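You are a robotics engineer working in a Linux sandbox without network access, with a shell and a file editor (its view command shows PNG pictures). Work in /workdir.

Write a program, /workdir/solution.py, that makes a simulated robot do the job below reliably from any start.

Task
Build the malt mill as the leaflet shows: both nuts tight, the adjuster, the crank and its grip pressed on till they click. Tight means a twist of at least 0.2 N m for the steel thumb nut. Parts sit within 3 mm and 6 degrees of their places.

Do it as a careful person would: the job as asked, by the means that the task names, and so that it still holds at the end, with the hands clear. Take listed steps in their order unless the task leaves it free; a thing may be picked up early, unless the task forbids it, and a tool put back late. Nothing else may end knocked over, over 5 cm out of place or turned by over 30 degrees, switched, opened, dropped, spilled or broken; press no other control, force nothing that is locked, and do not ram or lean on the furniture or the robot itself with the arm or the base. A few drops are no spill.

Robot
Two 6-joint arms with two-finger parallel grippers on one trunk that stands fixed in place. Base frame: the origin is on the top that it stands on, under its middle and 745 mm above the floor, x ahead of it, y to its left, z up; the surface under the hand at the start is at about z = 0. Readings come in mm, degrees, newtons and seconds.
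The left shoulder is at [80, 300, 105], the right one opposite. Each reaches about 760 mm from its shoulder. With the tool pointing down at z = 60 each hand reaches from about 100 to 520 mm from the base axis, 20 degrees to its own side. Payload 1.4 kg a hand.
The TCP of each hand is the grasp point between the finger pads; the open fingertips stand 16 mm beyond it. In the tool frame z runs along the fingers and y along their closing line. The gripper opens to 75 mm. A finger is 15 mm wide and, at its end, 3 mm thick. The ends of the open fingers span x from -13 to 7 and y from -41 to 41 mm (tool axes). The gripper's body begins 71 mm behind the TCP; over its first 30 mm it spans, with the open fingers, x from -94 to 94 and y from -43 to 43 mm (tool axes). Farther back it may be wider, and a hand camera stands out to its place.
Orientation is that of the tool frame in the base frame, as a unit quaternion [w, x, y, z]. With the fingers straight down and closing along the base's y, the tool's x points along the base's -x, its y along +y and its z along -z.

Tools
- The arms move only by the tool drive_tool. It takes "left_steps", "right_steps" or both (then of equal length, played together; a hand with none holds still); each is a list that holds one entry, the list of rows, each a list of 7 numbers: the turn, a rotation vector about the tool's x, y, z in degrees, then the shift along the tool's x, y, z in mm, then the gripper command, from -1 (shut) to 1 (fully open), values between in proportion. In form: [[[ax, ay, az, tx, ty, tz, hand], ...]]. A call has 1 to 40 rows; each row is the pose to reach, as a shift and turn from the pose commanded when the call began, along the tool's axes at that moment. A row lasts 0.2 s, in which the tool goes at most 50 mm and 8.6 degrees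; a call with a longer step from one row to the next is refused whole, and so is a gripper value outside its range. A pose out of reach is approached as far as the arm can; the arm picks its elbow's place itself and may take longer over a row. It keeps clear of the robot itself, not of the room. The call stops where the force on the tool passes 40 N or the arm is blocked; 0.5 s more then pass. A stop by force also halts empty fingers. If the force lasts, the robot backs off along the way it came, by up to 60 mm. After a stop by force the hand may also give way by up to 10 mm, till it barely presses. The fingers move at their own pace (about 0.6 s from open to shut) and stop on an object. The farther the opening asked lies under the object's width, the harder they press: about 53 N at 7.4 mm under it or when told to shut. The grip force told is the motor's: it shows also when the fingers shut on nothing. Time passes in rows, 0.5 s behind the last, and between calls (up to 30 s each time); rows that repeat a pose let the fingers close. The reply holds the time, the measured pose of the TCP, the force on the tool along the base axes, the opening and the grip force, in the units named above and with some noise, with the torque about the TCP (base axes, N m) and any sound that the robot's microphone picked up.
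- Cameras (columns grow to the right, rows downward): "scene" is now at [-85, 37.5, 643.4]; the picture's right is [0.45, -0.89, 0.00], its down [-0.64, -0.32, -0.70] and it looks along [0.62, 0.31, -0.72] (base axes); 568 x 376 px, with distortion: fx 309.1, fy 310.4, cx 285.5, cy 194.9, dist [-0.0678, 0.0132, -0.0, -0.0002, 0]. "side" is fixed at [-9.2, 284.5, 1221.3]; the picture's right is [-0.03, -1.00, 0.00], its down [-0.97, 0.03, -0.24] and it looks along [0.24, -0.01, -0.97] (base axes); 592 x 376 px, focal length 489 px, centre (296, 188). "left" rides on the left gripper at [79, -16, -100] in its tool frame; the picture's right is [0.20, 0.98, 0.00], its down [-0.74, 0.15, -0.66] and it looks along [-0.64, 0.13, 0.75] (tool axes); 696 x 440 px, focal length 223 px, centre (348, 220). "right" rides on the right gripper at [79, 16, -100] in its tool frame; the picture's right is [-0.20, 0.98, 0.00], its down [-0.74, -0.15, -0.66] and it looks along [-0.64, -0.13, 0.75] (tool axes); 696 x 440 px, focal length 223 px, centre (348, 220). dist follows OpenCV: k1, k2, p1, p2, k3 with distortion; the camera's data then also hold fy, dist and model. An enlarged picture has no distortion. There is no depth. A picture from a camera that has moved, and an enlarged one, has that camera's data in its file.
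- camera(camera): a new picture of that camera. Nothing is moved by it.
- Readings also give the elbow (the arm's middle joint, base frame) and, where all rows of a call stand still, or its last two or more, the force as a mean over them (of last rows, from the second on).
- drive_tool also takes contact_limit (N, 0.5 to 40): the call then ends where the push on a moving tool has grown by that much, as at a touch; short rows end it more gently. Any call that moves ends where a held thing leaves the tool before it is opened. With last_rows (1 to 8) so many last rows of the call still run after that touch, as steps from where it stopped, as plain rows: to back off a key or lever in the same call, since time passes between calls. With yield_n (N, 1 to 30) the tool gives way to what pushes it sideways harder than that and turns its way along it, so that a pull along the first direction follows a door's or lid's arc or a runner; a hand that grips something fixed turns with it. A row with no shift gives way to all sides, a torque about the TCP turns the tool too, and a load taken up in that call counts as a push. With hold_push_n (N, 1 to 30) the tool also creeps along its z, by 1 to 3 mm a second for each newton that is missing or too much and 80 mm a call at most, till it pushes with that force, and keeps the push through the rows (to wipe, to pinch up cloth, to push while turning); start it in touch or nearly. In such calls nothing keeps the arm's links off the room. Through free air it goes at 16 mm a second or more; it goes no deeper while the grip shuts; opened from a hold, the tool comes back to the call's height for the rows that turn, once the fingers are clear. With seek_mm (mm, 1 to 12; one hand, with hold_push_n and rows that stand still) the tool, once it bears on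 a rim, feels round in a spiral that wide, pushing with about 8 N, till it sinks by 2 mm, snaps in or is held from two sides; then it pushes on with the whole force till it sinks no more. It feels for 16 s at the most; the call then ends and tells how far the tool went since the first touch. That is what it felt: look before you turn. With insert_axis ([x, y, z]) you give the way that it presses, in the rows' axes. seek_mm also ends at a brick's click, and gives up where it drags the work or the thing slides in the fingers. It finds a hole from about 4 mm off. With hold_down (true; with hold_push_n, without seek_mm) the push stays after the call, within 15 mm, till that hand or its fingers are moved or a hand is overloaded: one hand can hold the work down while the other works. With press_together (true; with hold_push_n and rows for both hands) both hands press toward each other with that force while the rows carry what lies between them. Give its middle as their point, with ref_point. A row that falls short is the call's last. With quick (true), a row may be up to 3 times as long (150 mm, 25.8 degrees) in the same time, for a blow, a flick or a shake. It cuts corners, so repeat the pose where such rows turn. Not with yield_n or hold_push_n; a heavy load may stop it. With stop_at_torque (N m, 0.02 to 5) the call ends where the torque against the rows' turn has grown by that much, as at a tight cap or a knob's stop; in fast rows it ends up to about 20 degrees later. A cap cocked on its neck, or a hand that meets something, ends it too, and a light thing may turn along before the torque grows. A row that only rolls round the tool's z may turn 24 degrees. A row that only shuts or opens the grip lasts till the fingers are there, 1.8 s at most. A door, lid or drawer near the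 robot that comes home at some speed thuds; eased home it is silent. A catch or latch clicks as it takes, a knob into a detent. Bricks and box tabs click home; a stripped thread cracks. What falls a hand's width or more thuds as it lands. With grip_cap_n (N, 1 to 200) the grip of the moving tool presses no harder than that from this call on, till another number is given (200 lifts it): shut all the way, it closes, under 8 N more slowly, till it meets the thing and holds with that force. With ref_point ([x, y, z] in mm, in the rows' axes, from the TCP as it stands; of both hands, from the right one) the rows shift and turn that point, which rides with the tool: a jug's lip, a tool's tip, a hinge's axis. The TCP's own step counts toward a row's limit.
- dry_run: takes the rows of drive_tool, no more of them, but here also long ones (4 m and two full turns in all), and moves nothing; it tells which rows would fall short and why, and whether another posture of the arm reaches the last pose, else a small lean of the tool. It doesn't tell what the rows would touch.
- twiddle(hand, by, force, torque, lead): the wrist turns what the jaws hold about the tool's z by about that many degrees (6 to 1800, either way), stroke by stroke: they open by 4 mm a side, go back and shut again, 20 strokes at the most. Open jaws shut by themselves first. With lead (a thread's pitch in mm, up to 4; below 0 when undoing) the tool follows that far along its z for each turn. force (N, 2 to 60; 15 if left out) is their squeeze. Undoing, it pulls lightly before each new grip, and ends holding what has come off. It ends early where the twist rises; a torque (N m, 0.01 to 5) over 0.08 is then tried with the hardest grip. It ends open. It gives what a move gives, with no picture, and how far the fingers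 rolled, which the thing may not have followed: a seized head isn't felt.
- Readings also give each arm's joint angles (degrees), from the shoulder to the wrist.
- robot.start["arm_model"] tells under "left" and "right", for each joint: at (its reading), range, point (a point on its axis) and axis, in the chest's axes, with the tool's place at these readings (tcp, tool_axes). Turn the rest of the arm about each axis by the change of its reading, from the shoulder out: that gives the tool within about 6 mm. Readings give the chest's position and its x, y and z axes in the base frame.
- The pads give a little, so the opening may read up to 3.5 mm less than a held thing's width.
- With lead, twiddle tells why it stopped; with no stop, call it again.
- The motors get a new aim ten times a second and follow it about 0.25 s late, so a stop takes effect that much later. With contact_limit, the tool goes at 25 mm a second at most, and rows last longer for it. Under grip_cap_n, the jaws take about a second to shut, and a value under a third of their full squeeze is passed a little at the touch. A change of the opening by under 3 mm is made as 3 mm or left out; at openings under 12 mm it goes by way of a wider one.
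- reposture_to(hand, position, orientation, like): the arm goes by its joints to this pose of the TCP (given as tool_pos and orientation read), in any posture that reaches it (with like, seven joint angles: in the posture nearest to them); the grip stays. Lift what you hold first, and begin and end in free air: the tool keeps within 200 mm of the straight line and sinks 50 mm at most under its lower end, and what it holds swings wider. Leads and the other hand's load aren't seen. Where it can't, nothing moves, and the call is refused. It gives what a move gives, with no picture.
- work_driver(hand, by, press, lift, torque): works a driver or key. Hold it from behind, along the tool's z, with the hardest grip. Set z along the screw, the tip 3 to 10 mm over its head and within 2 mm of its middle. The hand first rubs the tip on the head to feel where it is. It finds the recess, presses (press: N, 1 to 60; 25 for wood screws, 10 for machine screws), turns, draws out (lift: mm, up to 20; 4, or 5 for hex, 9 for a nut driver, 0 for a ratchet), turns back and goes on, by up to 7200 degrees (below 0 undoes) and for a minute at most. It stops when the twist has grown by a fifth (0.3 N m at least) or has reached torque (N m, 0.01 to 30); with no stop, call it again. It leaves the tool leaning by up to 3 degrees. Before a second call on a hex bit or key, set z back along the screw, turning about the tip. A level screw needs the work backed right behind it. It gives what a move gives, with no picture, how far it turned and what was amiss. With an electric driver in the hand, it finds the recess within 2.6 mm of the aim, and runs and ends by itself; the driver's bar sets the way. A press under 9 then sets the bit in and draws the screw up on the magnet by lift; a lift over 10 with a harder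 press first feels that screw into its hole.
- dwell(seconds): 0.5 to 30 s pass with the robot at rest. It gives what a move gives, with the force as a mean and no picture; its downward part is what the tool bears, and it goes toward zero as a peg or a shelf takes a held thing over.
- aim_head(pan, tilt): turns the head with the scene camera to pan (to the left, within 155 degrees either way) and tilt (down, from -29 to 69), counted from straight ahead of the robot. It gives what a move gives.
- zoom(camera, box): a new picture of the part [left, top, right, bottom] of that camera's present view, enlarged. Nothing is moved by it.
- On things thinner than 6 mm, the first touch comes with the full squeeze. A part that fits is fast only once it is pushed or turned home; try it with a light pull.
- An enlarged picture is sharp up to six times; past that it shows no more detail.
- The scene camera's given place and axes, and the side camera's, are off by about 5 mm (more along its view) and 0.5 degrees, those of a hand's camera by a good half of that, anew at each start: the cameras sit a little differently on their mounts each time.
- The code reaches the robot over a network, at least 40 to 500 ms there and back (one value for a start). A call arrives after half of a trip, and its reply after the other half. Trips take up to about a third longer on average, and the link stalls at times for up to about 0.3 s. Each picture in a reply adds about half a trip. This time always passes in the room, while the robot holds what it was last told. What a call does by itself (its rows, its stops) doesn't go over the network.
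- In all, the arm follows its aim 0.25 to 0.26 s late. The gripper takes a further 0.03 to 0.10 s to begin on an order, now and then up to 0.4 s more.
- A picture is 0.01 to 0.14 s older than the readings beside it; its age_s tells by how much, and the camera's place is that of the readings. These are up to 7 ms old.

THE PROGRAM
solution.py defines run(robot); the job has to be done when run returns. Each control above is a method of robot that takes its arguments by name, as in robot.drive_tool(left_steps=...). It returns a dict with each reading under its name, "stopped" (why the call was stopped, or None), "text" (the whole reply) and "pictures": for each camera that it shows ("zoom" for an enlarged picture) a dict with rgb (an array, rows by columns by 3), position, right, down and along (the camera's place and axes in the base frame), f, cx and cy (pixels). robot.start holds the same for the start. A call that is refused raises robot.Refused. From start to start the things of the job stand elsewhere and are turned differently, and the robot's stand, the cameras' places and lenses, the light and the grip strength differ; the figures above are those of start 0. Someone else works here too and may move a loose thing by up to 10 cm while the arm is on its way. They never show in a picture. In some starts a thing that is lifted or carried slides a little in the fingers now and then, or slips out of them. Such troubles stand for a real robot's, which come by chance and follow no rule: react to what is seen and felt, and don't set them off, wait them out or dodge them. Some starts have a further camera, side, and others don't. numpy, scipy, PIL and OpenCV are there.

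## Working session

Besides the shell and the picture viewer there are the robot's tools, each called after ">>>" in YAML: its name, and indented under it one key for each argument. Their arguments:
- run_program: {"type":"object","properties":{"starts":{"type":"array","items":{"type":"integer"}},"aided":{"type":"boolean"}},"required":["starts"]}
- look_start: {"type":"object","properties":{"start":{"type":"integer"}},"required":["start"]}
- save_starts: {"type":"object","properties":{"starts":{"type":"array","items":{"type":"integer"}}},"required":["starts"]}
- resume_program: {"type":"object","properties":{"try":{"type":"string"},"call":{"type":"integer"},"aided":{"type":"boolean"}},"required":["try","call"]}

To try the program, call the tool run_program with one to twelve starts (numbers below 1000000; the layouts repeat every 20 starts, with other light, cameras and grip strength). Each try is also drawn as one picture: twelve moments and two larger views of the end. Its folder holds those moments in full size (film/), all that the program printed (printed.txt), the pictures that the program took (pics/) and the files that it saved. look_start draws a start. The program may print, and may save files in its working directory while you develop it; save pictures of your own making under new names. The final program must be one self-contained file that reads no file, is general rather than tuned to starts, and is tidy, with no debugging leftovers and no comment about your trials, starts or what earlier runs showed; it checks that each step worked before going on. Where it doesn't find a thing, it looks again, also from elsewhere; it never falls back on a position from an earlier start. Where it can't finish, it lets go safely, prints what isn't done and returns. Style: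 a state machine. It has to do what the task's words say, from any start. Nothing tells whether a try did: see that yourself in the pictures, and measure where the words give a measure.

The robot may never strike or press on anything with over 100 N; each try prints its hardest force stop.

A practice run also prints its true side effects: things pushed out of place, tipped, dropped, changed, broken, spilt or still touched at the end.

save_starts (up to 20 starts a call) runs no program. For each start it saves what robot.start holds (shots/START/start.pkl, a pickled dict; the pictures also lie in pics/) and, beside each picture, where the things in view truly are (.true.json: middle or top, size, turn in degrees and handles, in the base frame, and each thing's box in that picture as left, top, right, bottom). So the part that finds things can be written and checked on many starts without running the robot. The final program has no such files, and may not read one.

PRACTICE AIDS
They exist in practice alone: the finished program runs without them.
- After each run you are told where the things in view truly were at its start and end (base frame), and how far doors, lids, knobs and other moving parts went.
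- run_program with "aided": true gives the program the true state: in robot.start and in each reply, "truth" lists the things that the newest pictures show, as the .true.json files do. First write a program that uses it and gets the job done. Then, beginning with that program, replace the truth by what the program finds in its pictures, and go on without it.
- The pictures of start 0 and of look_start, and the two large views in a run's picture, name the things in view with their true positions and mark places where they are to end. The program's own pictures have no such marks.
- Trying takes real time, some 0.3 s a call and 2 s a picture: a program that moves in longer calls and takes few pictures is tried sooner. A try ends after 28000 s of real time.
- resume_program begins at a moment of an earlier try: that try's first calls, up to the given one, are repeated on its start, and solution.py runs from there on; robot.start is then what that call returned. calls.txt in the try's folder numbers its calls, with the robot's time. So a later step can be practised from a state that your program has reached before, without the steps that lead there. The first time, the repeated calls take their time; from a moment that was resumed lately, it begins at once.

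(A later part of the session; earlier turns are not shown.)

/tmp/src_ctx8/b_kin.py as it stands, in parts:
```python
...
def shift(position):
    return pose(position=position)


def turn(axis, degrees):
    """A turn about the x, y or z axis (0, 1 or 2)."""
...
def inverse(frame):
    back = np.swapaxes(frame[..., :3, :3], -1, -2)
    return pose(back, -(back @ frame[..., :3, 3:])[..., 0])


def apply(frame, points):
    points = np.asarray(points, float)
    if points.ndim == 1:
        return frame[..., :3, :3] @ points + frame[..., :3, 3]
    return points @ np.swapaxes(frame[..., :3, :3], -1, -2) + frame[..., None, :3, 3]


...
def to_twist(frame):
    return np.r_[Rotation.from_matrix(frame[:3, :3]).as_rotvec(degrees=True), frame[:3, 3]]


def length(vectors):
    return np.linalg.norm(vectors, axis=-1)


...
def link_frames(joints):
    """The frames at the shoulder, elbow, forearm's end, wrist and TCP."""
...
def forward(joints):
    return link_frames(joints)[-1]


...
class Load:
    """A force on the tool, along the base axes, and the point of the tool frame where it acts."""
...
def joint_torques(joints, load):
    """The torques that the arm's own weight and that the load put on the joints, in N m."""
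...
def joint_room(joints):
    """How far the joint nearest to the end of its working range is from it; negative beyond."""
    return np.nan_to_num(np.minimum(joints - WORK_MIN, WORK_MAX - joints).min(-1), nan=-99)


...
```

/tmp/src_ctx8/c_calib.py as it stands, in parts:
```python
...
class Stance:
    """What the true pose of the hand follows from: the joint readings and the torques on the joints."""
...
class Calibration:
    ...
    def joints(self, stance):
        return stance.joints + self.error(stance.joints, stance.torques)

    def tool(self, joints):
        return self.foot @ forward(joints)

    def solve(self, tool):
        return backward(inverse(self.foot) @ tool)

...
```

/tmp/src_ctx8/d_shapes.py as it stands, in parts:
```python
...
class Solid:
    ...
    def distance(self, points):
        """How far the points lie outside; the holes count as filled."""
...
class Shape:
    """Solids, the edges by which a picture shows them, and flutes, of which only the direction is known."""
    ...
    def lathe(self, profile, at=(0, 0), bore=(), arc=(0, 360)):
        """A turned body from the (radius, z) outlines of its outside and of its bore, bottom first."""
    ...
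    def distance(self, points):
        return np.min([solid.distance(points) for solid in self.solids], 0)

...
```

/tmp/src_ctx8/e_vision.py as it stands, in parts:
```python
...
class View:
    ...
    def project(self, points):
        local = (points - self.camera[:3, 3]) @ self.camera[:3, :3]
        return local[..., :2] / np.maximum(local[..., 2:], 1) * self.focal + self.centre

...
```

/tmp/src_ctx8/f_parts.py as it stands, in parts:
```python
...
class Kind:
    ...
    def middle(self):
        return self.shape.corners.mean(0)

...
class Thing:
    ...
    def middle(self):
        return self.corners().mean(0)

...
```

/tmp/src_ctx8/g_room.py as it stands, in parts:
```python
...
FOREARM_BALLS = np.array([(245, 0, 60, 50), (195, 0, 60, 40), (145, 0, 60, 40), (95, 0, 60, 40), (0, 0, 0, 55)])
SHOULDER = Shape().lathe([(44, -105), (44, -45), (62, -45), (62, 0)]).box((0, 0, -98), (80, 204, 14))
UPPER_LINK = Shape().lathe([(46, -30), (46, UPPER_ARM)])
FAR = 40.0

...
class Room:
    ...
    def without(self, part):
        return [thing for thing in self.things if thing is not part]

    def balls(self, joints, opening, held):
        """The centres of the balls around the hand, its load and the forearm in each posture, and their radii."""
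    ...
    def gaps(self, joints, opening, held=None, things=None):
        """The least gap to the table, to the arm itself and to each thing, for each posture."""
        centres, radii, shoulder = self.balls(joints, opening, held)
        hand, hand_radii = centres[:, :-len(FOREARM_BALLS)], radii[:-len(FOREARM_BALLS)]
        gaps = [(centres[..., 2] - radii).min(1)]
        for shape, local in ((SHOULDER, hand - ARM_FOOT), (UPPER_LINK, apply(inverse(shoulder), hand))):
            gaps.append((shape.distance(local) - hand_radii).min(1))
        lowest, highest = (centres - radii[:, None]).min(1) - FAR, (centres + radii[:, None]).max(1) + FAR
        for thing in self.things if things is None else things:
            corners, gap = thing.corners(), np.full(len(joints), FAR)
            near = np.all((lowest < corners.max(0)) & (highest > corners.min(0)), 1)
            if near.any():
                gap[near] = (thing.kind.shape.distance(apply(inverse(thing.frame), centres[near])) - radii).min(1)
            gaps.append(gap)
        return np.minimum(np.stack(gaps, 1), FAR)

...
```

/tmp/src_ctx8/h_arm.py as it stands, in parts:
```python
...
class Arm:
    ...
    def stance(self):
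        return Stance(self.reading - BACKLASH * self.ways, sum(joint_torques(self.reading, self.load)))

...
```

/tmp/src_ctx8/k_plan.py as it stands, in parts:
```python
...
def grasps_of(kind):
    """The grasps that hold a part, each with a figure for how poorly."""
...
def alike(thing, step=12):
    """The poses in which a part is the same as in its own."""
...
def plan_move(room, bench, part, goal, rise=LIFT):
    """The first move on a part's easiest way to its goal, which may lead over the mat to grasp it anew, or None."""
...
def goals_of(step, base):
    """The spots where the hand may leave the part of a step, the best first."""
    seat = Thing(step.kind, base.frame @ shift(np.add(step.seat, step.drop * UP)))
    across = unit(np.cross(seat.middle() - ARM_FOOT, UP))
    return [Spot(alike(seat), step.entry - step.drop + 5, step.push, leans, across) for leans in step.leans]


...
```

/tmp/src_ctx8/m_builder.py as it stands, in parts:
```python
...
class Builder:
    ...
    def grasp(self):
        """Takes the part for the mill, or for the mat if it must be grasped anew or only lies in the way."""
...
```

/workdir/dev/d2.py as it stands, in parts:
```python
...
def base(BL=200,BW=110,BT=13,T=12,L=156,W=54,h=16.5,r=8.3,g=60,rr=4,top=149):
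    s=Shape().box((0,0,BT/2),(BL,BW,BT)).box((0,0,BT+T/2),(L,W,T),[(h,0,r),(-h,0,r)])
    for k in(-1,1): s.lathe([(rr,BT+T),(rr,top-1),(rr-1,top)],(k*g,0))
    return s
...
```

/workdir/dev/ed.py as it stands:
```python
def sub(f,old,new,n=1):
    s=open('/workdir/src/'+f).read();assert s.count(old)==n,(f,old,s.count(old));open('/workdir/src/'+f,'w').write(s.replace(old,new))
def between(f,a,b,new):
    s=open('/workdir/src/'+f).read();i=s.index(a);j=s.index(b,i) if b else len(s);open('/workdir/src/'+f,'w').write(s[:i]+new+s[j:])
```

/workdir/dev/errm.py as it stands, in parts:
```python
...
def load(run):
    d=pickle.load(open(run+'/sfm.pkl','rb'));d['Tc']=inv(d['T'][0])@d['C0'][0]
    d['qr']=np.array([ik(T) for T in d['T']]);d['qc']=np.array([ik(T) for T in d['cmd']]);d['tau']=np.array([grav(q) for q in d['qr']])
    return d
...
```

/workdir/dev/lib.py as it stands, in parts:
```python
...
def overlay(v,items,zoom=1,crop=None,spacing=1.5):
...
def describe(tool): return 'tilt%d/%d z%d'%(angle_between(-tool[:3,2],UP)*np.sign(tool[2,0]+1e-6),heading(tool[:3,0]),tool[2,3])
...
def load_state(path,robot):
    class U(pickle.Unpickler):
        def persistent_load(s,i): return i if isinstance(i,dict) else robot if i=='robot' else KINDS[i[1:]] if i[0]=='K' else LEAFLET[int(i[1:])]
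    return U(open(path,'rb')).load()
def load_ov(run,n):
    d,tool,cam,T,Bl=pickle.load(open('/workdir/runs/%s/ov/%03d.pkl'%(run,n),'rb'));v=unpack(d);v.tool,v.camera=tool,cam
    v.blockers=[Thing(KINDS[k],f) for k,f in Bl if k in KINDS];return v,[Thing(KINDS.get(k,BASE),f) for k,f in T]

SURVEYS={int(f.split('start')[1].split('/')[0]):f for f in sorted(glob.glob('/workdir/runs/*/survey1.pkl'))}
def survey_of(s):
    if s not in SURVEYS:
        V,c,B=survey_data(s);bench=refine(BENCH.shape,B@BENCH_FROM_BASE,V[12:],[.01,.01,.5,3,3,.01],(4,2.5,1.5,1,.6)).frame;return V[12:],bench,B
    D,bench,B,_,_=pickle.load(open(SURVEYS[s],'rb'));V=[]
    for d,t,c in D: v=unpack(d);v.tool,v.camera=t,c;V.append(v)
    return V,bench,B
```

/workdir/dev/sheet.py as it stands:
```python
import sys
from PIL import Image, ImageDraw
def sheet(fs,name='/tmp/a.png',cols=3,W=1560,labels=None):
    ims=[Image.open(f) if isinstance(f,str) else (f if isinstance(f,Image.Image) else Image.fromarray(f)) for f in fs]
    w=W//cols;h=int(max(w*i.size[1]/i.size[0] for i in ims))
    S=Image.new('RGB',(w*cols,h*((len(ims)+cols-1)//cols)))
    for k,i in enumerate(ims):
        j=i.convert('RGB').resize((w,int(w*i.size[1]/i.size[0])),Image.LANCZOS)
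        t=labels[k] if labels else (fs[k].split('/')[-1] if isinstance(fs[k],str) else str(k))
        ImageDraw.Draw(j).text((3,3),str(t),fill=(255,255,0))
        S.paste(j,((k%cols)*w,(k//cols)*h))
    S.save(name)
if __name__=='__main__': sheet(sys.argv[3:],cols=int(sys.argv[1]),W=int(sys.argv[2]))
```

```bash
cd /workdir; for s in 301 306; do echo == $s; awk '/DONE 13/{f=1} f' runs/030_start$s/log.txt | grep -v '^go\|^STATE\|^press' | cut -c1-170 | head -70; done
```

```text
== 301
DONE 13 adjuster 1.24 1701.60 @951
study crank crank 0.77 [ 1.1 -0. -0.5 -0.9 -1.2 1. ] #278 #279 @956
PLAN 14 crank 43.32 8 18 tilt0/61 z36 tilt0/-60 z36 False (0, 0) @956
sight crank 0.50 0.51 [-0.6 1.8 0.5 0.7 1.1 0.2] #280 @958
sight crank 0.35 0.39 [-1.7 -2.1 0.5 1.1 0.8 -1.6] #281 @961
sight crank 0.46 0.45 [-0.3 0.8 0.1 0.8 1.4 0.5] #282 @965
miss 1.40 [ 0.6 -0.3 0.3] 18.40 @965
shut 8.20 58.50 [0.4 0.5 1. ] @966
lifted [ 0.1 0.2 -1.4] [-0.1 -0.5 -1. ] @968
held 0.53/0.53/0.54 [-1.8 -0.2 -0.3 -0.3 -0.5 0.8] 8.20 #283 @969
held 0.57/0.57/0.57 [-0.2 0.6 0.3 0.1 0.1 -0.4] 8.20 #284 @972
down [3.2 1.3 3.2] 0.50 @974
study crank crank 0.83 [ 1.1 0.6 0.7 -0.5 1.2 -2.6] #285 #286 @982
PLAN 14 crank 29.01 6.80 16.80 tilt-50/-150 z30 tilt42/-42 z53 False (0, 0) @982
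sight crank 0.38 0.37 [-0.4 -0.6 -0.9 -0.6 -0.5 0.8] #287 @984
sight crank 0.33 0.35 [-0.2 -0.4 -0.1 -0.5 -0.  0.6] #288 @989
sight crank 0.46 0.46 [-0.7 -0.2 -0.5 0.9 -0.7 0.4] #289 @992
sight crank 0.51 0.51 [-0.6 -0.3 -0.4 0.7 -0.4 0.4] #290 @995
miss 1.03 [-0.3 -0. -1. ] 18.10 @995
shut 7.00 57.80 [-0.1 -0. -0.9] @996
lifted [-1.6 -1.3 -4.5] [ 0.4 -0.6 -0.5] @998
held 0.64/0.66/0.66 [ 0.5 -0.5 0.2 -0.3 -0.6 -0.3] 7.00 #291 @999
held 0.53/0.58/0.58 [ 0.6 0.6 0.1 0.3 -0.3 0.3] 7.00 #292 @1001
down [2.3 0.9 0.2] -0.80 @1003
study crank crank 0.94 [-1.9 1.6 -0.8 -1.2 -0. -2.3] #293 #294 @1011
PLAN 14 crank 13.88 6.80 16.80 tilt-23/-26 z41 tilt-19/179 z209 True (0, 0) @1011
sight crank 0.43 0.38 [ 0.4 -1.7 -0.1 1. -0.7 0.9] #295 @1013
sight crank 0.40 0.40 [-0.1 -1.4 0.5 0.5 0.3 0.3] #296 @1017
sight crank 0.40 0.39 [-0.2 -1.3 0.7 0.6 0.  0.4] #297 @1020
miss 1.13 [-0.3 0.2 1. ] 16.90 @1020
shut 7.00 57.80 [-0.3 0.2 -0.3] @1021
lifted [-0.5 -0.7 -3. ] [-1. -0.4 -1.7] @1023
held 0.47/0.49/0.51 [ 0.6 0.3 0.2 0.1 -0.7 -2. ] 7.00 #298 @1024
held 0.49/0.48/0.48 [ 0.4 -1.2 0.4 -0.2 -0. -0.2] 7.00 #299 @1026
held 0.54/0.54/0.54 [ 0.3 -0.1 0.2 0.1 0.1 -0.3] 7.00 #300 #301 @1029
offset 0.36 [ 0.1 0. -0. -0.6 0.1 0.9] #302 #303 @1029
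mill 0.39 [-0.  0.1 0.1 -0.5 0.5 0.6] #304 #305 @1045
gauge crank 0.38 [-0.6 -0.5 1.9 1.5 -0.2 1.9] [1.2 0.7] #306 @1045
ROBOT drive_tool heard: snap @1051
mill 0.41 [-0.4 0.1 0.5 0.4 -0.6 0.6] #307 #308 @1056
gauge crank 0.42 [ 0.7 -0.2 -1.8 1.4 1.  0.3] [0.4 0.7] #309 @1056
DONE 14 crank 0.93 1909.80 @1056
study grip grip 0.61 [-1.4 9.1 0.5 -0.2 -0.9 -2.5] #310 #311 @1061
PLAN 15 grip 15.40 23 33 tilt-25/123 z19 tilt59/-17 z244 True (0, 0) @1061
sight grip 0.38 0.37 [-1.2 -0.9 0.7 0.6 -0.7 1.7] #312 @1063
sight grip 0.43 0.29 [-3.5 -2.3 0.5 -0.1 0.2 2.7] #313 @1067
sight grip 0.39 0.13 [-3.8 -2.5 0.6 0.4 0.4 2.8] #314 @1071
miss 1.28 [-0.5 0.7 0.5] 33.00 @1071
shut 21.10 57.70 [ 0.3 -0.3 0.5] @1072
lifted [ 1.2 -1.2 -4.1] [-0.5 1. -0.7] @1074
held 0.25/0.28/0.31 [ 0. -0.6 0. -0.4 0. -0.1] 21.10 #315 @1075
held 0.41/0.39/0.41 [-0.2 0.7 -0.3 0.6 0.3 0.4] 21.10 #316 @1078
held 0.41/0.41/0.41 [ 0. -0.  0.  0. -0. -0.1] 21.10 #317 #318 @1081
offset 0.37 [ 0.2 -0. -0.7 -0.8 0.4 0.4] #319 #320 @1081
sway 0.55 [ 9.1 -0.1 0. ] #321 @1081
held 0.44/0.45/0.45 [-0. -0. -0.  0.1 0. -0.1] 21.10 #322 #323 @1096
offset 0.37 [ 0.3 -0. -0.5 -0.6 0.7 0.2] #324 #325 @1096
sway 0.59 [ 5.9 0.1 -0. ] #326 @1096
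ROBOT drive_tool heard: snap @1106
held 0.42/0.44/0.43 [ 0.3 -1.1 0.6 -0.3 -0.9 -1.5] 21.10 #327 #328 @1109
offset 0.33 [ 0. -0.1 -1.2 0.1 -0.3 1.1] #329 #330 @1109
sway 0.74 [ 1.4 0.5 -0. ] #331 @1109
held 0.42/0.40/0.40 [ 0. -0.  0.  0.3 -0. -0.3] 21.10 #332 #333 @1112
offset 0.33 [ 0. -0.1 -1. -0.2 0.2 0.7] #334 #335 @1112
sway 0.76 [ 1.5 0.4 -0. ] #336 @1112
held 0.45/0.42/0.44 [ 0. -0.  0.1 0. -0.1 -0.1] 21.10 #337 #338 @1115
offset 0.35 [ 0.1 -0.1 -0.9 -0.3 0.6 0.5] #339 #340 @1115
sway 0.73 [ 1.3 0.5 -0. ] #341 @1115
held 0.45/0.43/0.43 [ 0. -0.1 0.1 -0. -0.1 -0.1] 21.10 #342 #343 @1118
offset 0.34 [ 0.1 -0.1 -0.7 -0.6 0.6 0.7] #344 #345 @1118
== 306
DONE 13 adjuster 0.28 1847.50 @1016
study crank crank 0.81 [-0.2 -0.7 -0.  0.1 -0.  1.2] #293 #294 @1021
PLAN 14 crank 24.03 22 32 tilt9/90 z39 tilt25/-29 z44 False (0, 0) @1021
sight crank 0.42 0.42 [ 0.  0.  0.3 0.3 1.2 -0.5] #295 @1023
sight crank 0.47 0.47 [ 0.  0.  0.3 0.6 1.4 -0.2] #296 @1027
sight crank 0.43 0.43 [ 0.  0.  0.5 0.5 1.1 -0.7] #297 @1029
miss 0.69 [-0.3 -0.1 0.1] 33.20 @1029
shut 21.20 54.90 [-0.1 -0.7 -0.2] @1030
lifted [ 0.1 0. -4.7] [-0.1 0.6 -1.2] @1032
held 0.64/0.19/0.19 [0.2 0.4 1.1 0.2 0.2 0.1] 21.20 #298 @1033
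held 0.61/0.62/0.63 [ 0.8 0.2 -0.3 -0.1 -0.3 0. ] 21.20 #299 @1036
down [-0.8 -2.3 0.9] -0.30 @1038
study crank crank 0.82 [ 0.7 1.6 -0. -0.2 0.3 -3.1] #300 #301 @1046
PLAN 14 crank 11.56 6.80 16.80 tilt-41/-109 z43 tilt-39/-179 z213 True (0, 0) @1046
sight crank 0.39 0.42 [ 0.2 -0.5 -0.2 0.8 -0.1 0.6] #302 @1048
sight crank 0.46 0.46 [ 0.4 -0.8 -0.3 -0.  0.1 0.8] #303 @1051
sight crank 0.46 0.44 [ 0.6 -0.6 0.1 -0.2 -0.4 0.9] #304 @1054
miss 1.00 [-0.6 -0.6 0. ] 16.40 @1054
shut 7.00 55.20 [ 0.8 -0.6 -0. ] @1055
lifted [-0.1 -0.6 -3.1] [ 0.3 0.2 -1.3] @1057
held 0.46/0.48/0.48 [-0.1 0. -0.2 -0.2 -0. -0. ] 7.00 #305 @1058
held 0.47/0.46/0.46 [ 0.1 0.1 -0.  0.  0. -0.1] 7.00 #306 @1060
held 0.50/0.50/0.51 [ 0.2 -0.  0.2 0. -0.1 0. ] 7.00 #307 #308 @1063
offset 0.37 [ 0.1 -0.1 -0.1 0.1 -0.6 0.7] #309 #310 @1063
mill 0.41 [-0.2 0.1 -0.5 0.6 -0.9 0.1] #311 #312 @1078
gauge crank 0.24 [-1. -0.6 10.1 -0.2 0.9 3.4] [2.6 0.9] #313 @1078
offset 0.45 [-0.  0.1 0.4 -0.4 0.3 0.4] #314 #315 @1081
gauge crank 0.39 [-3.4 -1.8 5.8 0.4 0.2 3.3] [1.7 0.7] #316 @1081
ROBOT drive_tool heard: snap @1089
mill 0.42 [-0.1 0.2 0.2 -0.7 -0.5 0.7] #317 #318 @1094
gauge crank 0.45 [ 0. -0.3 3.9 0.5 0.8 1.4] [0.5 0.9] #319 @1094
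offset 0.36 [ 0.1 0.1 0.2 0.6 1.1 -0.1] #320 #321 @1097
gauge crank 0.43 [ 0. -0.  3.8 0.2 0.6 1.6] [0.5 0.6] #322 @1097
DONE 14 crank 1.59 2007.30 @1097
study grip grip 0.84 [-3.3 -5.9 1.5 1.3 -0.4 1.5] #323 #324 @1102
PLAN 15 grip 14.80 23 33 tilt-28/78 z28 tilt69/-17 z224 True (0, 0) @1102
sight grip 0.45 0.45 [ 1.7 -0.1 0.1 0.8 -0.4 -1.2] #325 @1104
sight grip 0.44 0.44 [ 1.7 -0.1 0.1 1. -0.1 -1.1] #326 @1106
sight grip 0.45 0.45 [ 1.5 -0.1 -0.  0.4 -0.4 -0.7] #327 @1110
miss 0.85 [ 0.4 -0.5 0.2] 33.00 @1110
shut 21.80 55.10 [ 0.4 -0. -0.2] @1111
lifted [-0.  0.4 -3. ] [0.2 0.5 0.2] @1113
held 0.46/0.26/0.26 [ 0.1 0.3 0.1 -0.2 0.1 0.1] 21.80 #328 @1114
held 0.47/0.47/0.47 [-0. -0.1 -0.1 -0.2 0.1 0.2] 21.60 #329 @1117
held 0.48/0.48/0.48 [-0. -0.1 -0.  0. -0. -0.1] 21.60 #330 #331 @1120
offset 0.32 [ 0.2 0.2 0.1 -0.8 0.8 -0.1] #332 #333 @1120
sway 0.53 [-5.1 -0.1 -0. ] #334 @1120
ROBOT drive_tool heard: snap @1133
held 0.45/0.34/0.34 [-0.2 1.8 -0.6 0.5 0.5 1.1] 21.60 #335 #336 @1136
offset 0.30 [-0. -0.  0.2 0.  0.7 0.2] #337 #338 @1136
sway 0.61 [-0.7 0.1 -0. ] #339 @1136
offset 0.38 [ 0. -0.  0.  0.6 0.7 0.4] #340 #341 @1142
gauge grip 0.44 [-1.6 -0.1 1. -1.8 0.3 -0.4] [0.5 0. ] #342 @1142
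DONE 15 grip -0.45 2091.40 @1142
```

```bash
cd /workdir; grep -v '^go\|^press' runs/030_start312/log.txt | cut -c1-200 | grep -n 'TROUBLE\|DONE\|PLAN\|found\|missing' | head -40; cat runs/030_start312/printed.txt | head -30
```

```text
3:found [('ring', np.float64(1.29), [182.0, 573.0, 16.0]), ('tube', np.float64(1.18), [403.0, 146.0, 58.0]), ('ring', np.float64(1.12), [261.0, 727.0, 3.0]), ('bush', np.float64(1.11), [113.0, 335.0, 8.
19:missing [] @101
23:TROUBLE 0 GRASP Trouble('no way to grasp the bush')  @106
31:PLAN 0 bush 17.13 22 32 tilt8/-93 z37 tilt10/161 z61 True (0, 0) @117
47:DONE 0 bush 0.63 363.00 @148
51:TROUBLE 1 GRASP Trouble('no way to grasp the bush')  @153
59:PLAN 1 bush 16.75 22 32 tilt0/-26 z37 tilt0/-138 z60 True (0, 0) @164
77:DONE 1 bush 0.09 484.40 @198
81:PLAN 2 long roller 28.21 32 42 tilt-33/-47 z39 tilt60/-30 z73 True (0, 0) @203
92:TROUBLE 2 INSERT Trouble('the part cannot be left there as it is held')  @224
103:PLAN 2 long roller 27.09 32 42 tilt-29/-147 z36 tilt60/-30 z95 True (0, 0) @242
119:DONE 2 long roller 1.17 641.20 @276
123:PLAN 3 short roller 25.31 32 42 tilt-40/116 z34 tilt50/77 z97 True (0, 0) @281
139:DONE 3 short roller 1.21 722.10 @313
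143:PLAN 4 ring 19.10 23 33 tilt-30/-131 z19 tilt-30/173 z145 True (0, 0) @318
162:DONE 4 ring 1.29 803.00 @360
166:PLAN 5 ring 20.54 23 33 tilt-29/-47 z30 tilt-30/-138 z145 True (0, 0) @365
183:DONE 5 ring 0.24 878.00 @398
187:PLAN 6 tube 11.16 20 30 tilt-50/113 z79 tilt-50/161 z108 True (0, 0) @403
203:DONE 6 tube 0.02 983.80 @445
207:PLAN 7 tube 11.09 20 30 tilt-50/125 z53 tilt-50/-150 z81 True (0, 0) @450
223:DONE 7 tube -0.79 1086.30 @492
227:PLAN 8 end plate 17.53 54 64 tilt0/89 z33 tilt0/-90 z145 True (2, 10) @497
243:DONE 8 end plate -0.48 1165.50 @536
247:PLAN 9 bush 17.58 22 32 tilt-29/-56 z38 tilt-30/-174 z163 True (0, 0) @541
264:DONE 9 bush 0.65 1236.60 @574
268:TROUBLE 10 GRASP Trouble('no way to grasp the bush')  @579
276:TROUBLE 10 GRASP Trouble('no way to grasp the bush')  @590
284:TROUBLE 10 GRASP Trouble('no way to grasp the bush')  @601
290:found [('nut', np.float64(1.16), [239.0, 81.0, 20.0]), ('nut', np.float64(1.15), [253.0, 30.0, 20.0]), ('bush', np.float64(1.08), [113.0, 336.0, 8.0]), ('adjuster', np.float64(1.01), [266.0, 175.0, 21
295:missing [] @655
298:TROUBLE 10 INSPECT Trouble('the bush is gone from its place')  @660
311:found [('bush', np.float64(1.1), [113.0, 335.0, 10.0])] @686
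312:missing [] @686
316:TROUBLE 10 GRASP Trouble('no way to grasp the bush')  @691
324:TROUBLE 10 GRASP Trouble('no way to grasp the bush')  @702
330:TROUBLE 10 SURVEY Trouble('no place to look from')  @721
338:TROUBLE 10 GRASP Trouble('no way to grasp the bush')  @732
346:TROUBLE 10 GRASP Trouble('no way to grasp the bush')  @743
348:STATE DONE t=1851 cpu=1 @747
step 1: no way to grasp the bush
step 2: no way to grasp the bush
step 3: the part cannot be left there as it is held
step 11: no way to grasp the bush
step 11: no way to grasp the bush
step 11: no way to grasp the bush
step 11: the bush is gone from its place
step 11: no way to grasp the bush
step 11: no way to grasp the bush
step 11: no place to look from
step 11: no way to grasp the bush
step 11: no way to grasp the bush
Not done: bush, nut, nut, adjuster, crank, grip
```

```bash
cd /workdir; grep -n 'study bush' runs/030_start312/log.txt | head -8 | cut -c1-150; python dev/sheet.py 2 1400 runs/030_start312/ov/0{29,30}.jpg shots/12/pics/000_scene.png shots/12/pics/000_left.png; ls shots/12/pics; sed -n 20,24p runs/030_start312/log.txt
```

```text
21:study bush bush 1.01 [ 0.1 0. -3. -0.7 -0.3 -0.7] #15 #16 @106
29:study bush bush 1.04 [ 1.4 -0.7 -0.1 -0.1 0.4 -1.2] #19 #20 @117
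56:study bush bush 0.98 [ 0.4 0.5 -0.1 -0.5 -1.4 1.1] #33 #34 @153
64:study bush bush 1.03 [ 1.1 -0.9 -0. -0.4 -0.4 0.3] #37 #38 @164
341:study bush bush 1.09 [-0.2 -0.3 3. -0.7 -1.  1.2] #166 #167 @541
372:study bush bush 1.05 [-1.2 -0.1 0.2 1.2 1.3 -0.4] #181 #182 @579
380:study bush bush 0.92 [ 0.6 -0.9 0.2 -0.1 -0.4 -0.5] #185 #186 @590
388:study bush bush 0.92 [ 0.2 0.2 -5.8 -1. -1.  2.6] #189 #190 @601
000_left.json
000_left.png
000_left.true.json
000_right.json
000_right.png
000_right.true.json
000_scene.json
000_scene.png
000_scene.true.json
000_side.json
000_side.png
000_side.true.json
STATE INSPECT t=251 cpu=36 @101
study bush bush 1.01 [ 0.1 0. -3. -0.7 -0.3 -0.7] #15 #16 @106
STATE GRASP t=265 cpu=4 @106
TROUBLE 0 GRASP Trouble('no way to grasp the bush')  @106
STATE RECOVER t=265 cpu=20 @106
```

```bash
cd /workdir; python dev/sheet.py 2 1400 runs/030_start312/ov/0{15,16}.jpg shots/12/pics/000_scene.png shots/12/pics/000_side.png
```

```text
(no output)
```

View /tmp/a.png

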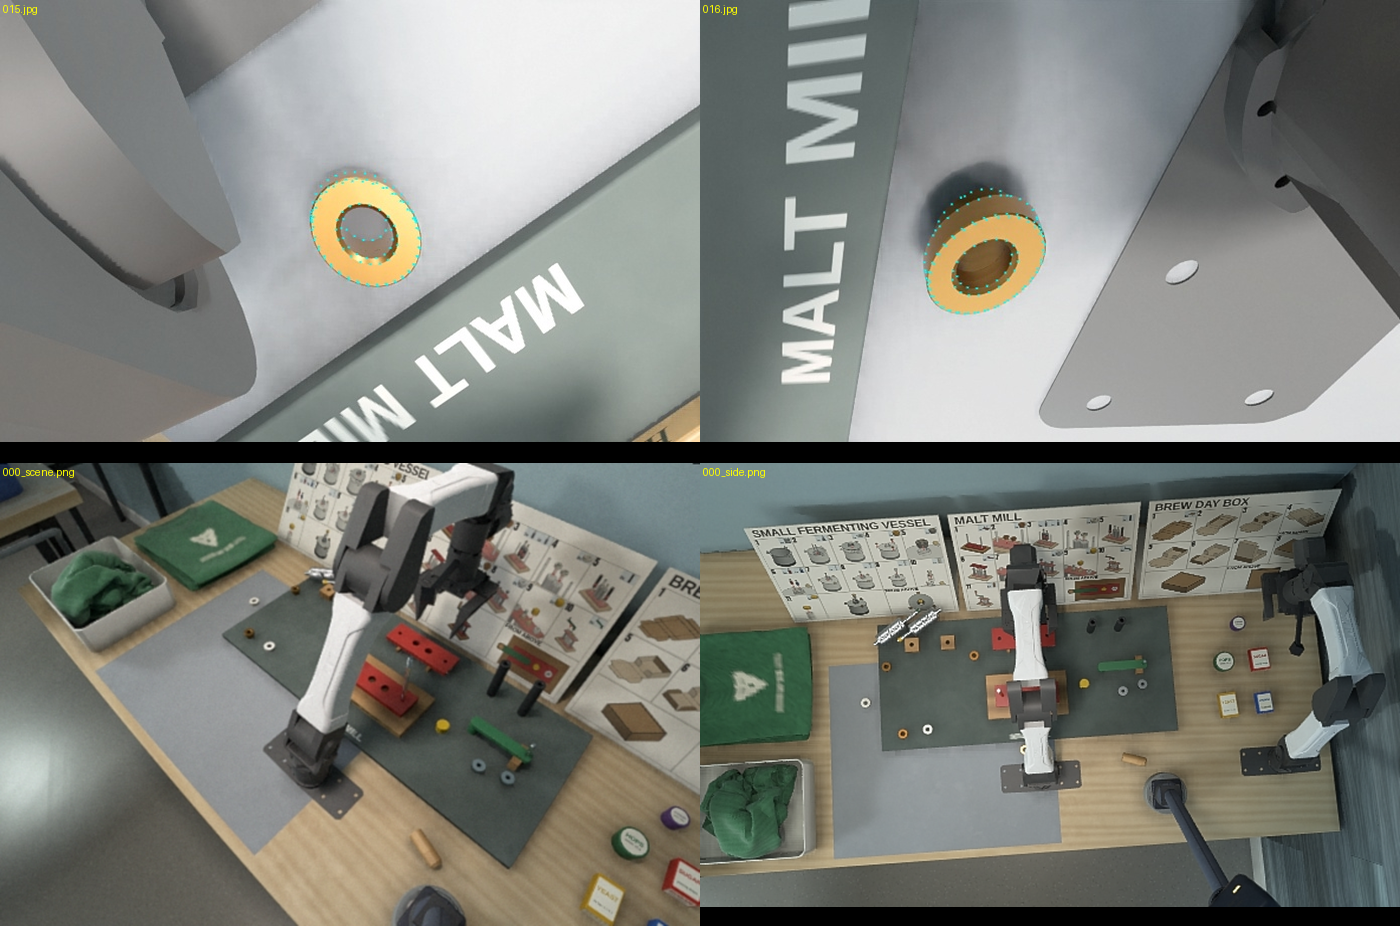

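```bash
cd /workdir; cat > dev/q5.py <<'E'
from lib import *
b=load_state('/workdir/runs/030_start312/states/579.pkl',None)
room=b.room;part=min(b.loose,key=lambda t:length(t.middle()-[113,335,8]));print(part.kind.name,part.middle(),b.mill.base.frame[:3,3],room.calibration.errors[0],to_twist(room.calibration.foot))
G=grasps_of(BUSH);F=alike(part)
T=(F[None]@np.array([g.frame for g in G])[:,None]).reshape(-1,4,4);gi=np.repeat(np.arange(len(G)),len(F))
J=room.calibration.solve(T);R=J-room.calibration.errors[0]
full=np.nan_to_num(np.minimum(R-JOINT_MIN,JOINT_MAX-R).min(-1),nan=-99)
ok=np.flatnonzero(full>0);print(len(T),len(ok),(joint_room(R)>2).sum())
gaps=room.gaps(J[ok],27,things=room.without(part))
sc=np.minimum(gaps.min(1),full[ok])
for i in np.argsort(-sc)[:12]:
    print(R[ok[i]].round(),gaps[i,:3].round(),gaps[i,3:].min().round(),describe(T[ok[i]]),G[gi[ok[i]]].flaw.round(1),G[gi[ok[i]]].width)
print()
sc=np.minimum(np.r_['1',gaps[:,:1],gaps[:,3:]].min(1),full[ok]);good=np.flatnonzero(sc>2)
for i in good[np.argsort(-gaps[good,1:3].min(1))][:12]:
    print(R[ok[i]].round(),gaps[i,:3].round(),gaps[i,3:].min().round(),describe(T[ok[i]]),G[gi[ok[i]]].flaw.round(1),G[gi[ok[i]]].width)
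E
cd dev; python q5.py; grep -i 'bush\|base' /workdir/shots/12/pics/000_side.true.json | head -0; python - <<'E'
import pickle
s=pickle.load(open('/workdir/shots/12/start.pkl','rb'))
for j in s['arm_model']['left']['joints'] if 'joints' in s['arm_model']['left'] else s['arm_model']['left'].items(): print(j)
E
```

```text
bush [113.17 335.11   8.24] [249.65 320.29  41.6 ] [ 0.    0.09  0.22  3.5  -1.09  0.01] [-0.28 -0.82  0.    0.    0.   -1.83]
17610 6208 4289
[-67.  -1. 143.  64.  83.  15.] [ 9. -3. -4.] 2.0 tilt30/-95 z25 5.5 22
[-67.  -1. 143.  64.  83.  15.] [ 8. -3. -4.] 2.0 tilt30/-95 z24 4.9 22
[-75.  -3. 145.  64.  82.  19.] [ 8. -4. -3.] 5.0 tilt30/-83 z25 5.5 22
[-67.  -1. 143.  63.  83.  15.] [ 7. -3. -4.] 2.0 tilt30/-95 z23 4.6 22
[-67.  -0. 143.  63.  83.  15.] [ 6. -4. -4.] 1.0 tilt30/-95 z22 4.6 22
[-67.  -1. 143.  63.  83.  15.] [ 6. -4. -4.] 2.0 tilt30/-95 z23 4.1 22
[-67.  -1. 144.  63.  83.  15.] [ 5. -4. -4.] 1.0 tilt30/-95 z22 4.1 22
[-67.  -1. 144.  63.  83.  15.] [ 4. -4. -4.] 0.0 tilt30/-95 z21 4.1 22
[-67.  -0. 144.  62.  83.  15.] [ 3. -4. -4.] -0.0 tilt30/-95 z20 4.1 22
[-67.  -1. 144.  62.  83.  16.] [ 3. -4. -4.] 0.0 tilt30/-95 z20 3.5 22
[-75.  -3. 145.  63.  82.  19.] [ 7. -4. -3.] 4.0 tilt30/-83 z24 4.9 22
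[-67.  -1. 145.  62.  83.  16.] [ 2. -4. -4.] 0.0 tilt30/-95 z19 3.5 22

[-67.  -1. 143.  64.  83.  15.] [ 9. -3. -4.] 2.0 tilt30/-95 z25 5.5 22
[-75.  -3. 145.  64.  82.  19.] [ 8. -4. -3.] 5.0 tilt30/-83 z25 5.5 22
[-75.  -3. 145.  63.  82.  19.] [ 7. -4. -3.] 4.0 tilt30/-83 z24 4.9 22
[-75.  -3. 145.  63.  82.  19.] [ 6. -5. -4.] 4.0 tilt30/-83 z23 4.1 22
[-75.  -3. 145.  63.  82.  19.] [ 5. -5. -4.] 4.0 tilt30/-83 z22 4.1 22
[-87.   7. 144.  64.  79.  17.] [ 3. -5.  1.] 5.0 tilt40/-71 z24 5.2 22
[-75.  -3. 145.  63.  82.  19.] [ 6. -5. -3.] 4.0 tilt30/-83 z23 4.6 22
[-75.  -3. 145.  63.  82.  19.] [ 5. -5. -2.] 4.0 tilt30/-83 z22 4.6 22
[-75.  -3. 146.  62.  82.  19.] [ 4. -6. -3.] 4.0 tilt30/-83 z21 4.1 22
[-87.   7. 144.  64.  79.  17.] [ 2. -6.  2.] 5.0 tilt40/-71 z23 4.6 22
[-64. -13. 147.  62.  85.  19.] [ 6. -4. -6.] 2.0 tilt20/-95 z23 4.6 22
[-75.  -3. 146.  62.  82.  19.] [ 3. -6. -3.] 3.0 tilt30/-83 z20 4.1 22
('at', [0.36, 26.11, 0.0, 72.53, 82.51, 89.72, 0.35])
('range', [[-148.0, 173.0], [-88.0, 118.0], [0.0, 0.0], [2.0, 175.0], [-88.0, 88.0], [2.0, 178.0], [-118.0, 118.0]])
('point', [[60.0, 300.0, -40.9], [80.0, 299.9, 0.0], [80.0, 299.9, 0.0], [196.2, 299.1, 237.1], [447.4, 297.6, 259.6], [485.4, 297.3, 184.8], [445.2, 297.4, 150.3]])
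('axis', [[0.0, 0.0, -1.0], [0.0062, 1.0, 0.0], [0.0, 0.0, 0.0], [0.0062, 1.0, 0.0], [0.0062, 1.0, 0.0], [0.9998, -0.0062, -0.0202], [0.0202, 0.0047, 0.9998]])
('slides', [False, False, False, False, False, False, False])
('tcp', [398.6, 296.8, 20.2])
('tool_axes', [[-0.9998, 0.0002, 0.0202], [0.0001, 1.0, -0.0047], [-0.0202, -0.0047, -0.9998]])
```

```bash
cd /workdir; cat > dev/q6.py <<'E'
from lib import *
ims=[]
for n in (15,16):
    v,T=load_ov('030_start312',n)
    ims.append(overlay(v,[(Shape().box((0,0,-102),(80,204,6)),shift(ARM_FOOT)),(Shape().lathe([(44, -105), (44, -45), (62, -45), (62, 0)]),shift(ARM_FOOT))],spacing=3))
    print(v.stance.joints)
V,bench,B=survey_of(312) if 312 in SURVEYS else None
for v in V:
    p=v.project(np.array([[100,300,0.]]))[0]
    if np.all(np.abs(p/v.size-.5)<.5): ims.append(overlay(v,[(Shape().box((0,0,-102),(80,204,6)),shift(ARM_FOOT)),(BENCH.shape,bench)],spacing=3))
print(len(ims))
for i,im in enumerate(ims[:4]): cv2.imwrite('/tmp/i%d.png'%i,im[...,::-1])
E
cd dev; rm -f /tmp/i?.png; python q6.py; python sheet.py 2 1400 /tmp/i?.png; grep -h -o 'base[^;]*' /dev/null; ls ../runs/030_start312
```

```text
[ 11.79 -39.18 132.21  76.42 112.85 -27.81]
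[-22.34 -41.36 141.58  61.13 105.6   46.33]
4
calls.txt
film
film.png
log.txt
ov
pics
printed.txt
solution.py
states
still.txt
survey1.pkl
survey2.pkl
survey3.pkl
```

View /tmp/a.png

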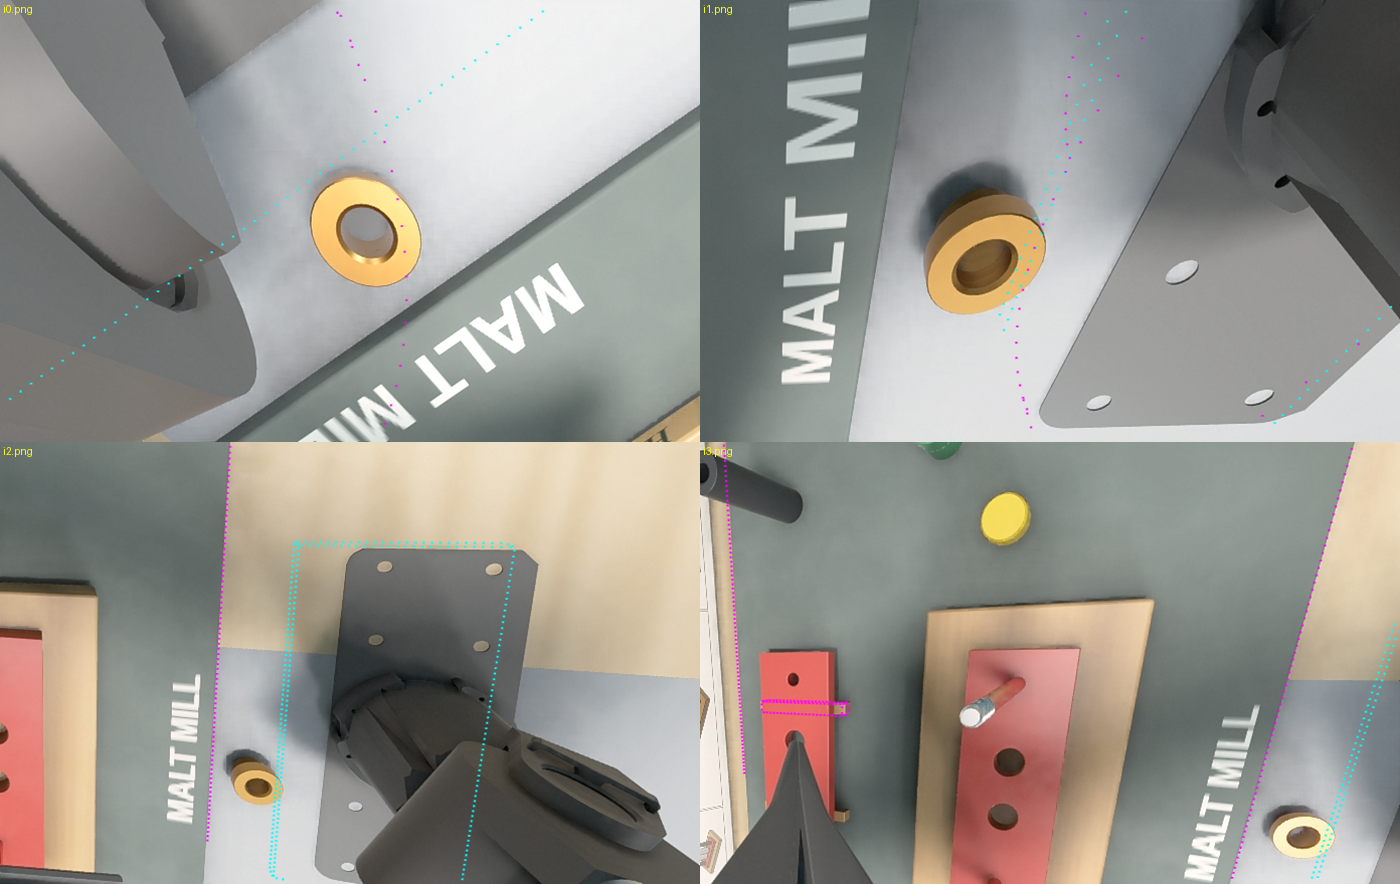

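```bash
cd /workdir; cat > dev/q6.py <<'E'
from lib import *
ims=[]
for s in (312,306,301,305):
  V,bench,B=survey_of(s);b=load_state(sorted(glob.glob('/workdir/runs/030_start%d/states/*.pkl'%s))[-1],None);c=b.room.calibration
  nominal=c.tool(c.joints(Stance(np.array([0.4,26,72,83,89.7,.3]),sum(joint_torques(np.array([0.4,26,72,83,89.7,.3]),Load())))))[:3,3]-forward(np.array([0.4,26,72,83,89.7,.3]))[:3,3]
  print(s,B[:3,3],nominal,c.errors[0])
  for v in V:
    p=v.project(np.array([[60,300,60.]]))[0]
    if np.all(np.abs(p/v.size-.5)<.45):
        sh=c.foot@link_frames(c.joints(v.stance))[0]
        ims.append(overlay(v,[(Shape().lathe([(35,-40),(35,40)]),sh@turn(0,90)),(Shape().lathe([(36, -45), (36, -30)]),c.foot@shift(ARM_FOOT)),(Shape().box((0,0,130),(50,60,200)),sh)],spacing=2))
print(len(ims))
for i,im in enumerate(ims[:4]): cv2.imwrite('/tmp/i%d.png'%i,im[...,::-1])
E
cd dev; rm -f /tmp/i?.png; python q6.py; python sheet.py 2 1400 /tmp/i?.png
```

```text
312 [249.13 319.13  41.6 ] [-17.2   -2.4    2.04] [ 0.    0.09  0.22  3.5  -1.09  0.01]
306 [307.28 324.81  41.6 ] [-7.39  5.87  1.25] [ 0.   -0.05  0.19  1.19  1.61 -1.5 ]
301 [301.02 319.53  41.6 ] [-14.25  -0.09   0.64] [0.   0.39 0.17 2.66 0.27 1.74]
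305 [319.48 321.22  41.6 ] [4.19 1.69 0.19] [ 0.    0.06 -0.44 -0.99  0.49  0.06]
1
```

View /tmp/a.png

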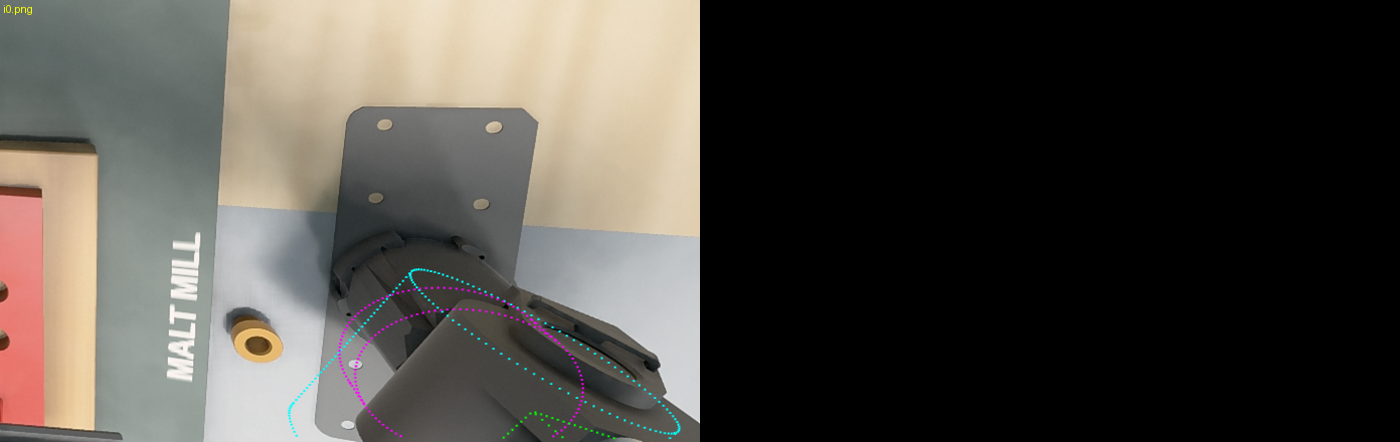

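```bash
cd /workdir/dev; python - <<'E'
from ed import *
sub('g_room.py','''SHOULDER = Shape().lathe([(44, -105), (44, -45), (62, -45), (62, 0)]).box((0, 0, -98), (80, 204, 14))
UPPER_LINK = Shape().lathe([(46, -30), (46, UPPER_ARM)])''','''SHOULDER = Shape().lathe([(40, -105), (40, -35), (52, -35), (52, 0)]).box((0, 0, -101), (72, 200, 8))
UPPER_LINK = Shape().box((0, 0, UPPER_ARM / 2), (68, 92, UPPER_ARM + 68))''')
E
cat >> q5.py <<'E'
step=LEAFLET[10]
p=plan_move(room,b.bench,part,goals_of(step,b.mill.base)[0]);print(p and (p.cost,describe(p.source@p.grasp.frame),p.opening,room.calibration.solve(p.source@p.grasp.frame),p.spot.push))
E
python q5.py | sed -n '3,6p;$p'
```

```text
[-75.  -3. 146.  62.  81.  19.] [ 3. -1. -1.] 3.0 tilt30/-83 z20 3.5 22
[-97.   4. 146.  63.  77.  19.] [ 2. -1. -1.] 5.0 tilt40/-59 z23 4.6 22
[-75.  -3. 145.  63.  82.  19.] [ 6.  1. -1.] 4.0 tilt30/-83 z23 4.1 22
[-75.  -3. 145.  63.  82.  19.] [ 5. -0. -1.] 4.0 tilt30/-83 z22 4.1 22
None
```

```bash
cd /workdir/dev; cat > q7.py <<'E'
from lib import *
b=load_state('/workdir/runs/030_start312/states/579.pkl',None)
room=b.room;part=min(b.loose,key=lambda t:length(t.middle()-[113,335,8]))
G=grasps_of(BUSH);F=alike(part,6)
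T=(F[None]@np.array([g.frame for g in G])[:,None]).reshape(-1,4,4);gi=np.repeat(np.arange(len(G)),len(F))
J=room.calibration.solve(T);R=J-room.calibration.errors[0]
full=np.nan_to_num(np.minimum(R-JOINT_MIN,JOINT_MAX-R).min(-1),nan=-99)
ok=np.flatnonzero(full>0);others=room.without(part)
gaps=room.gaps(J[ok],27,things=others)
sc=np.minimum(gaps.min(1),full[ok]);seen=set()
for i in np.argsort(-sc)[:400]:
    key=tuple((R[ok[i]][[0,4,5]]/25).round())
    if key in seen: continue
    seen.add(key)
    c,r,sh=room.balls(J[ok[i]][None],27,None);c=c[0];h=slice(0,-5)
    d1=SHOULDER.distance(c[h]-ARM_FOOT)-r[h];d2=UPPER_LINK.distance(apply(inverse(sh[0]),c[h]))-r[h];k=gaps[i,3:].argmin()
    tl=inverse(T[ok[i]])
    print(R[ok[i]].round(),gaps[i,:3].round(),others[k].kind.name,gaps[i,3+k].round(),describe(T[ok[i]]),apply(tl,c[d1.argmin()]).round(),c[d1.argmin()].round(),apply(tl,c[d2.argmin()]).round(),c[d2.argmin()].round())
E
python q7.py
```

```text
[-80.  -4. 146.  63.  81.  20.] [7. 1. 1.] bench 4.0 tilt30/-77 z24 [-6. 15. 14.] [ 98. 336.   9.] [ -4.  26. -47.] [ 81. 364.  63.]
[-92.   5. 145.  64.  78.  18.] [3. 0. 0.] bench 5.0 tilt40/-65 z24 [-62.  26. -47.] [ 55. 403.  20.] [  87.  -17. -110.] [124. 355. 164.]
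[-60. -13. 147.  61.  86.  17.] [ 3. -0. -8.] bench 1.0 tilt20/-101 z20 [ 6. 15. 15.] [ 96. 328.   9.] [  87.  -17. -110.] [122. 291. 154.]
[-56. -25. 150.  62.  88.  21.] [ 6. -1. -8.] bench 2.0 tilt10/-101 z23 [ -4.  26. -47.] [ 91. 355.  69.] [ -6.  27. -60.] [ 91. 358.  81.]
[-43.  15. 135.  67.  88.   4.] [  2.   5. -14.] base -14.0 tilt40/-132 z23 [-2. 15. 15.] [102. 345.  11.] [  87.  -17. -110.] [135. 335. 163.]
[-48.  15. 135.  67.  87.   5.] [  2.   4. -14.] base -14.0 tilt40/-126 z23 [-2. 15. 15.] [101. 344.  11.] [  87.  -17. -110.] [135. 337. 163.]
[-69.  11. 139.  66.  82.  12.] [  3.   1. -14.] bench -9.0 tilt40/-95 z24 [-6. 15. 15.] [ 99. 340.   9.] [  87.  -17. -110.] [132. 348. 164.]
```

```bash
cd /workdir/dev; python - <<'E'
from ed import *
between('g_room.py','SHOULDER = Shape','FAR = 40','''COLUMN = Shape().lathe([(38, -105), (38, 0)]).box((0, 0, -102), (72, 200, 6))
UPPER_LINK = Shape().box((0, UPPER_ARM / 2, 0), (54, UPPER_ARM, 76))  # its z is the axis of the shoulder
UPPER_LINK.lathe([(33, -46), (33, 46)]).lathe([(40, -46), (40, 46)], (0, UPPER_ARM))
''')
sub('g_room.py','''((SHOULDER, hand - ARM_FOOT), (UPPER_LINK, apply(inverse(shoulder), hand))):''','''((COLUMN, hand - ARM_FOOT), (UPPER_LINK, apply(inverse(shoulder @ turn(0, 90)), hand))):''')
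E
sed -i 's/SHOULDER\./COLUMN./; s/inverse(sh\[0\])/inverse(sh[0]@turn(0,90))/' q7.py; python q7.py; python q5.py | tail -1
```

```text
[-68. -15. 147.  63.  84.  21.] [9. 4. 6.] bench 4.0 tilt20/-89 z26 [-6. 15. 14.] [ 98. 340.  11.] [ -2.  34. -81.] [ 80. 370. 102.]
[-92.   5. 145.  64.  78.  18.] [3. 2. 8.] bench 5.0 tilt40/-65 z24 [-62.  26. -47.] [ 55. 403.  20.] [  87.  -17. -110.] [124. 355. 164.]
[-60. -13. 147.  61.  86.  17.] [3. 0. 0.] bench 1.0 tilt20/-101 z20 [-2. 15. 15.] [ 98. 336.   6.] [  87.  -17. -110.] [122. 291. 154.]
[-57. -25. 149.  63.  88.  21.] [10.  5. -1.] bench 3.0 tilt10/-101 z27 [-6. 15. 14.] [100. 343.  12.] [ -2.  34. -81.] [ 84. 361. 106.]
[-56.  13. 136.  67.  85.   8.] [ 3.  4. -8.] bench -9.0 tilt40/-113 z24 [-6. 15. 14.] [101. 344.   9.] [  87.  -17. -110.] [134. 341. 164.]
(np.float64(21.544820155478426), 'tilt40/-71 z24', 32, array([-87.06,   6.81, 143.85,  67.72,  77.47,  17.13]), 8.0)
```

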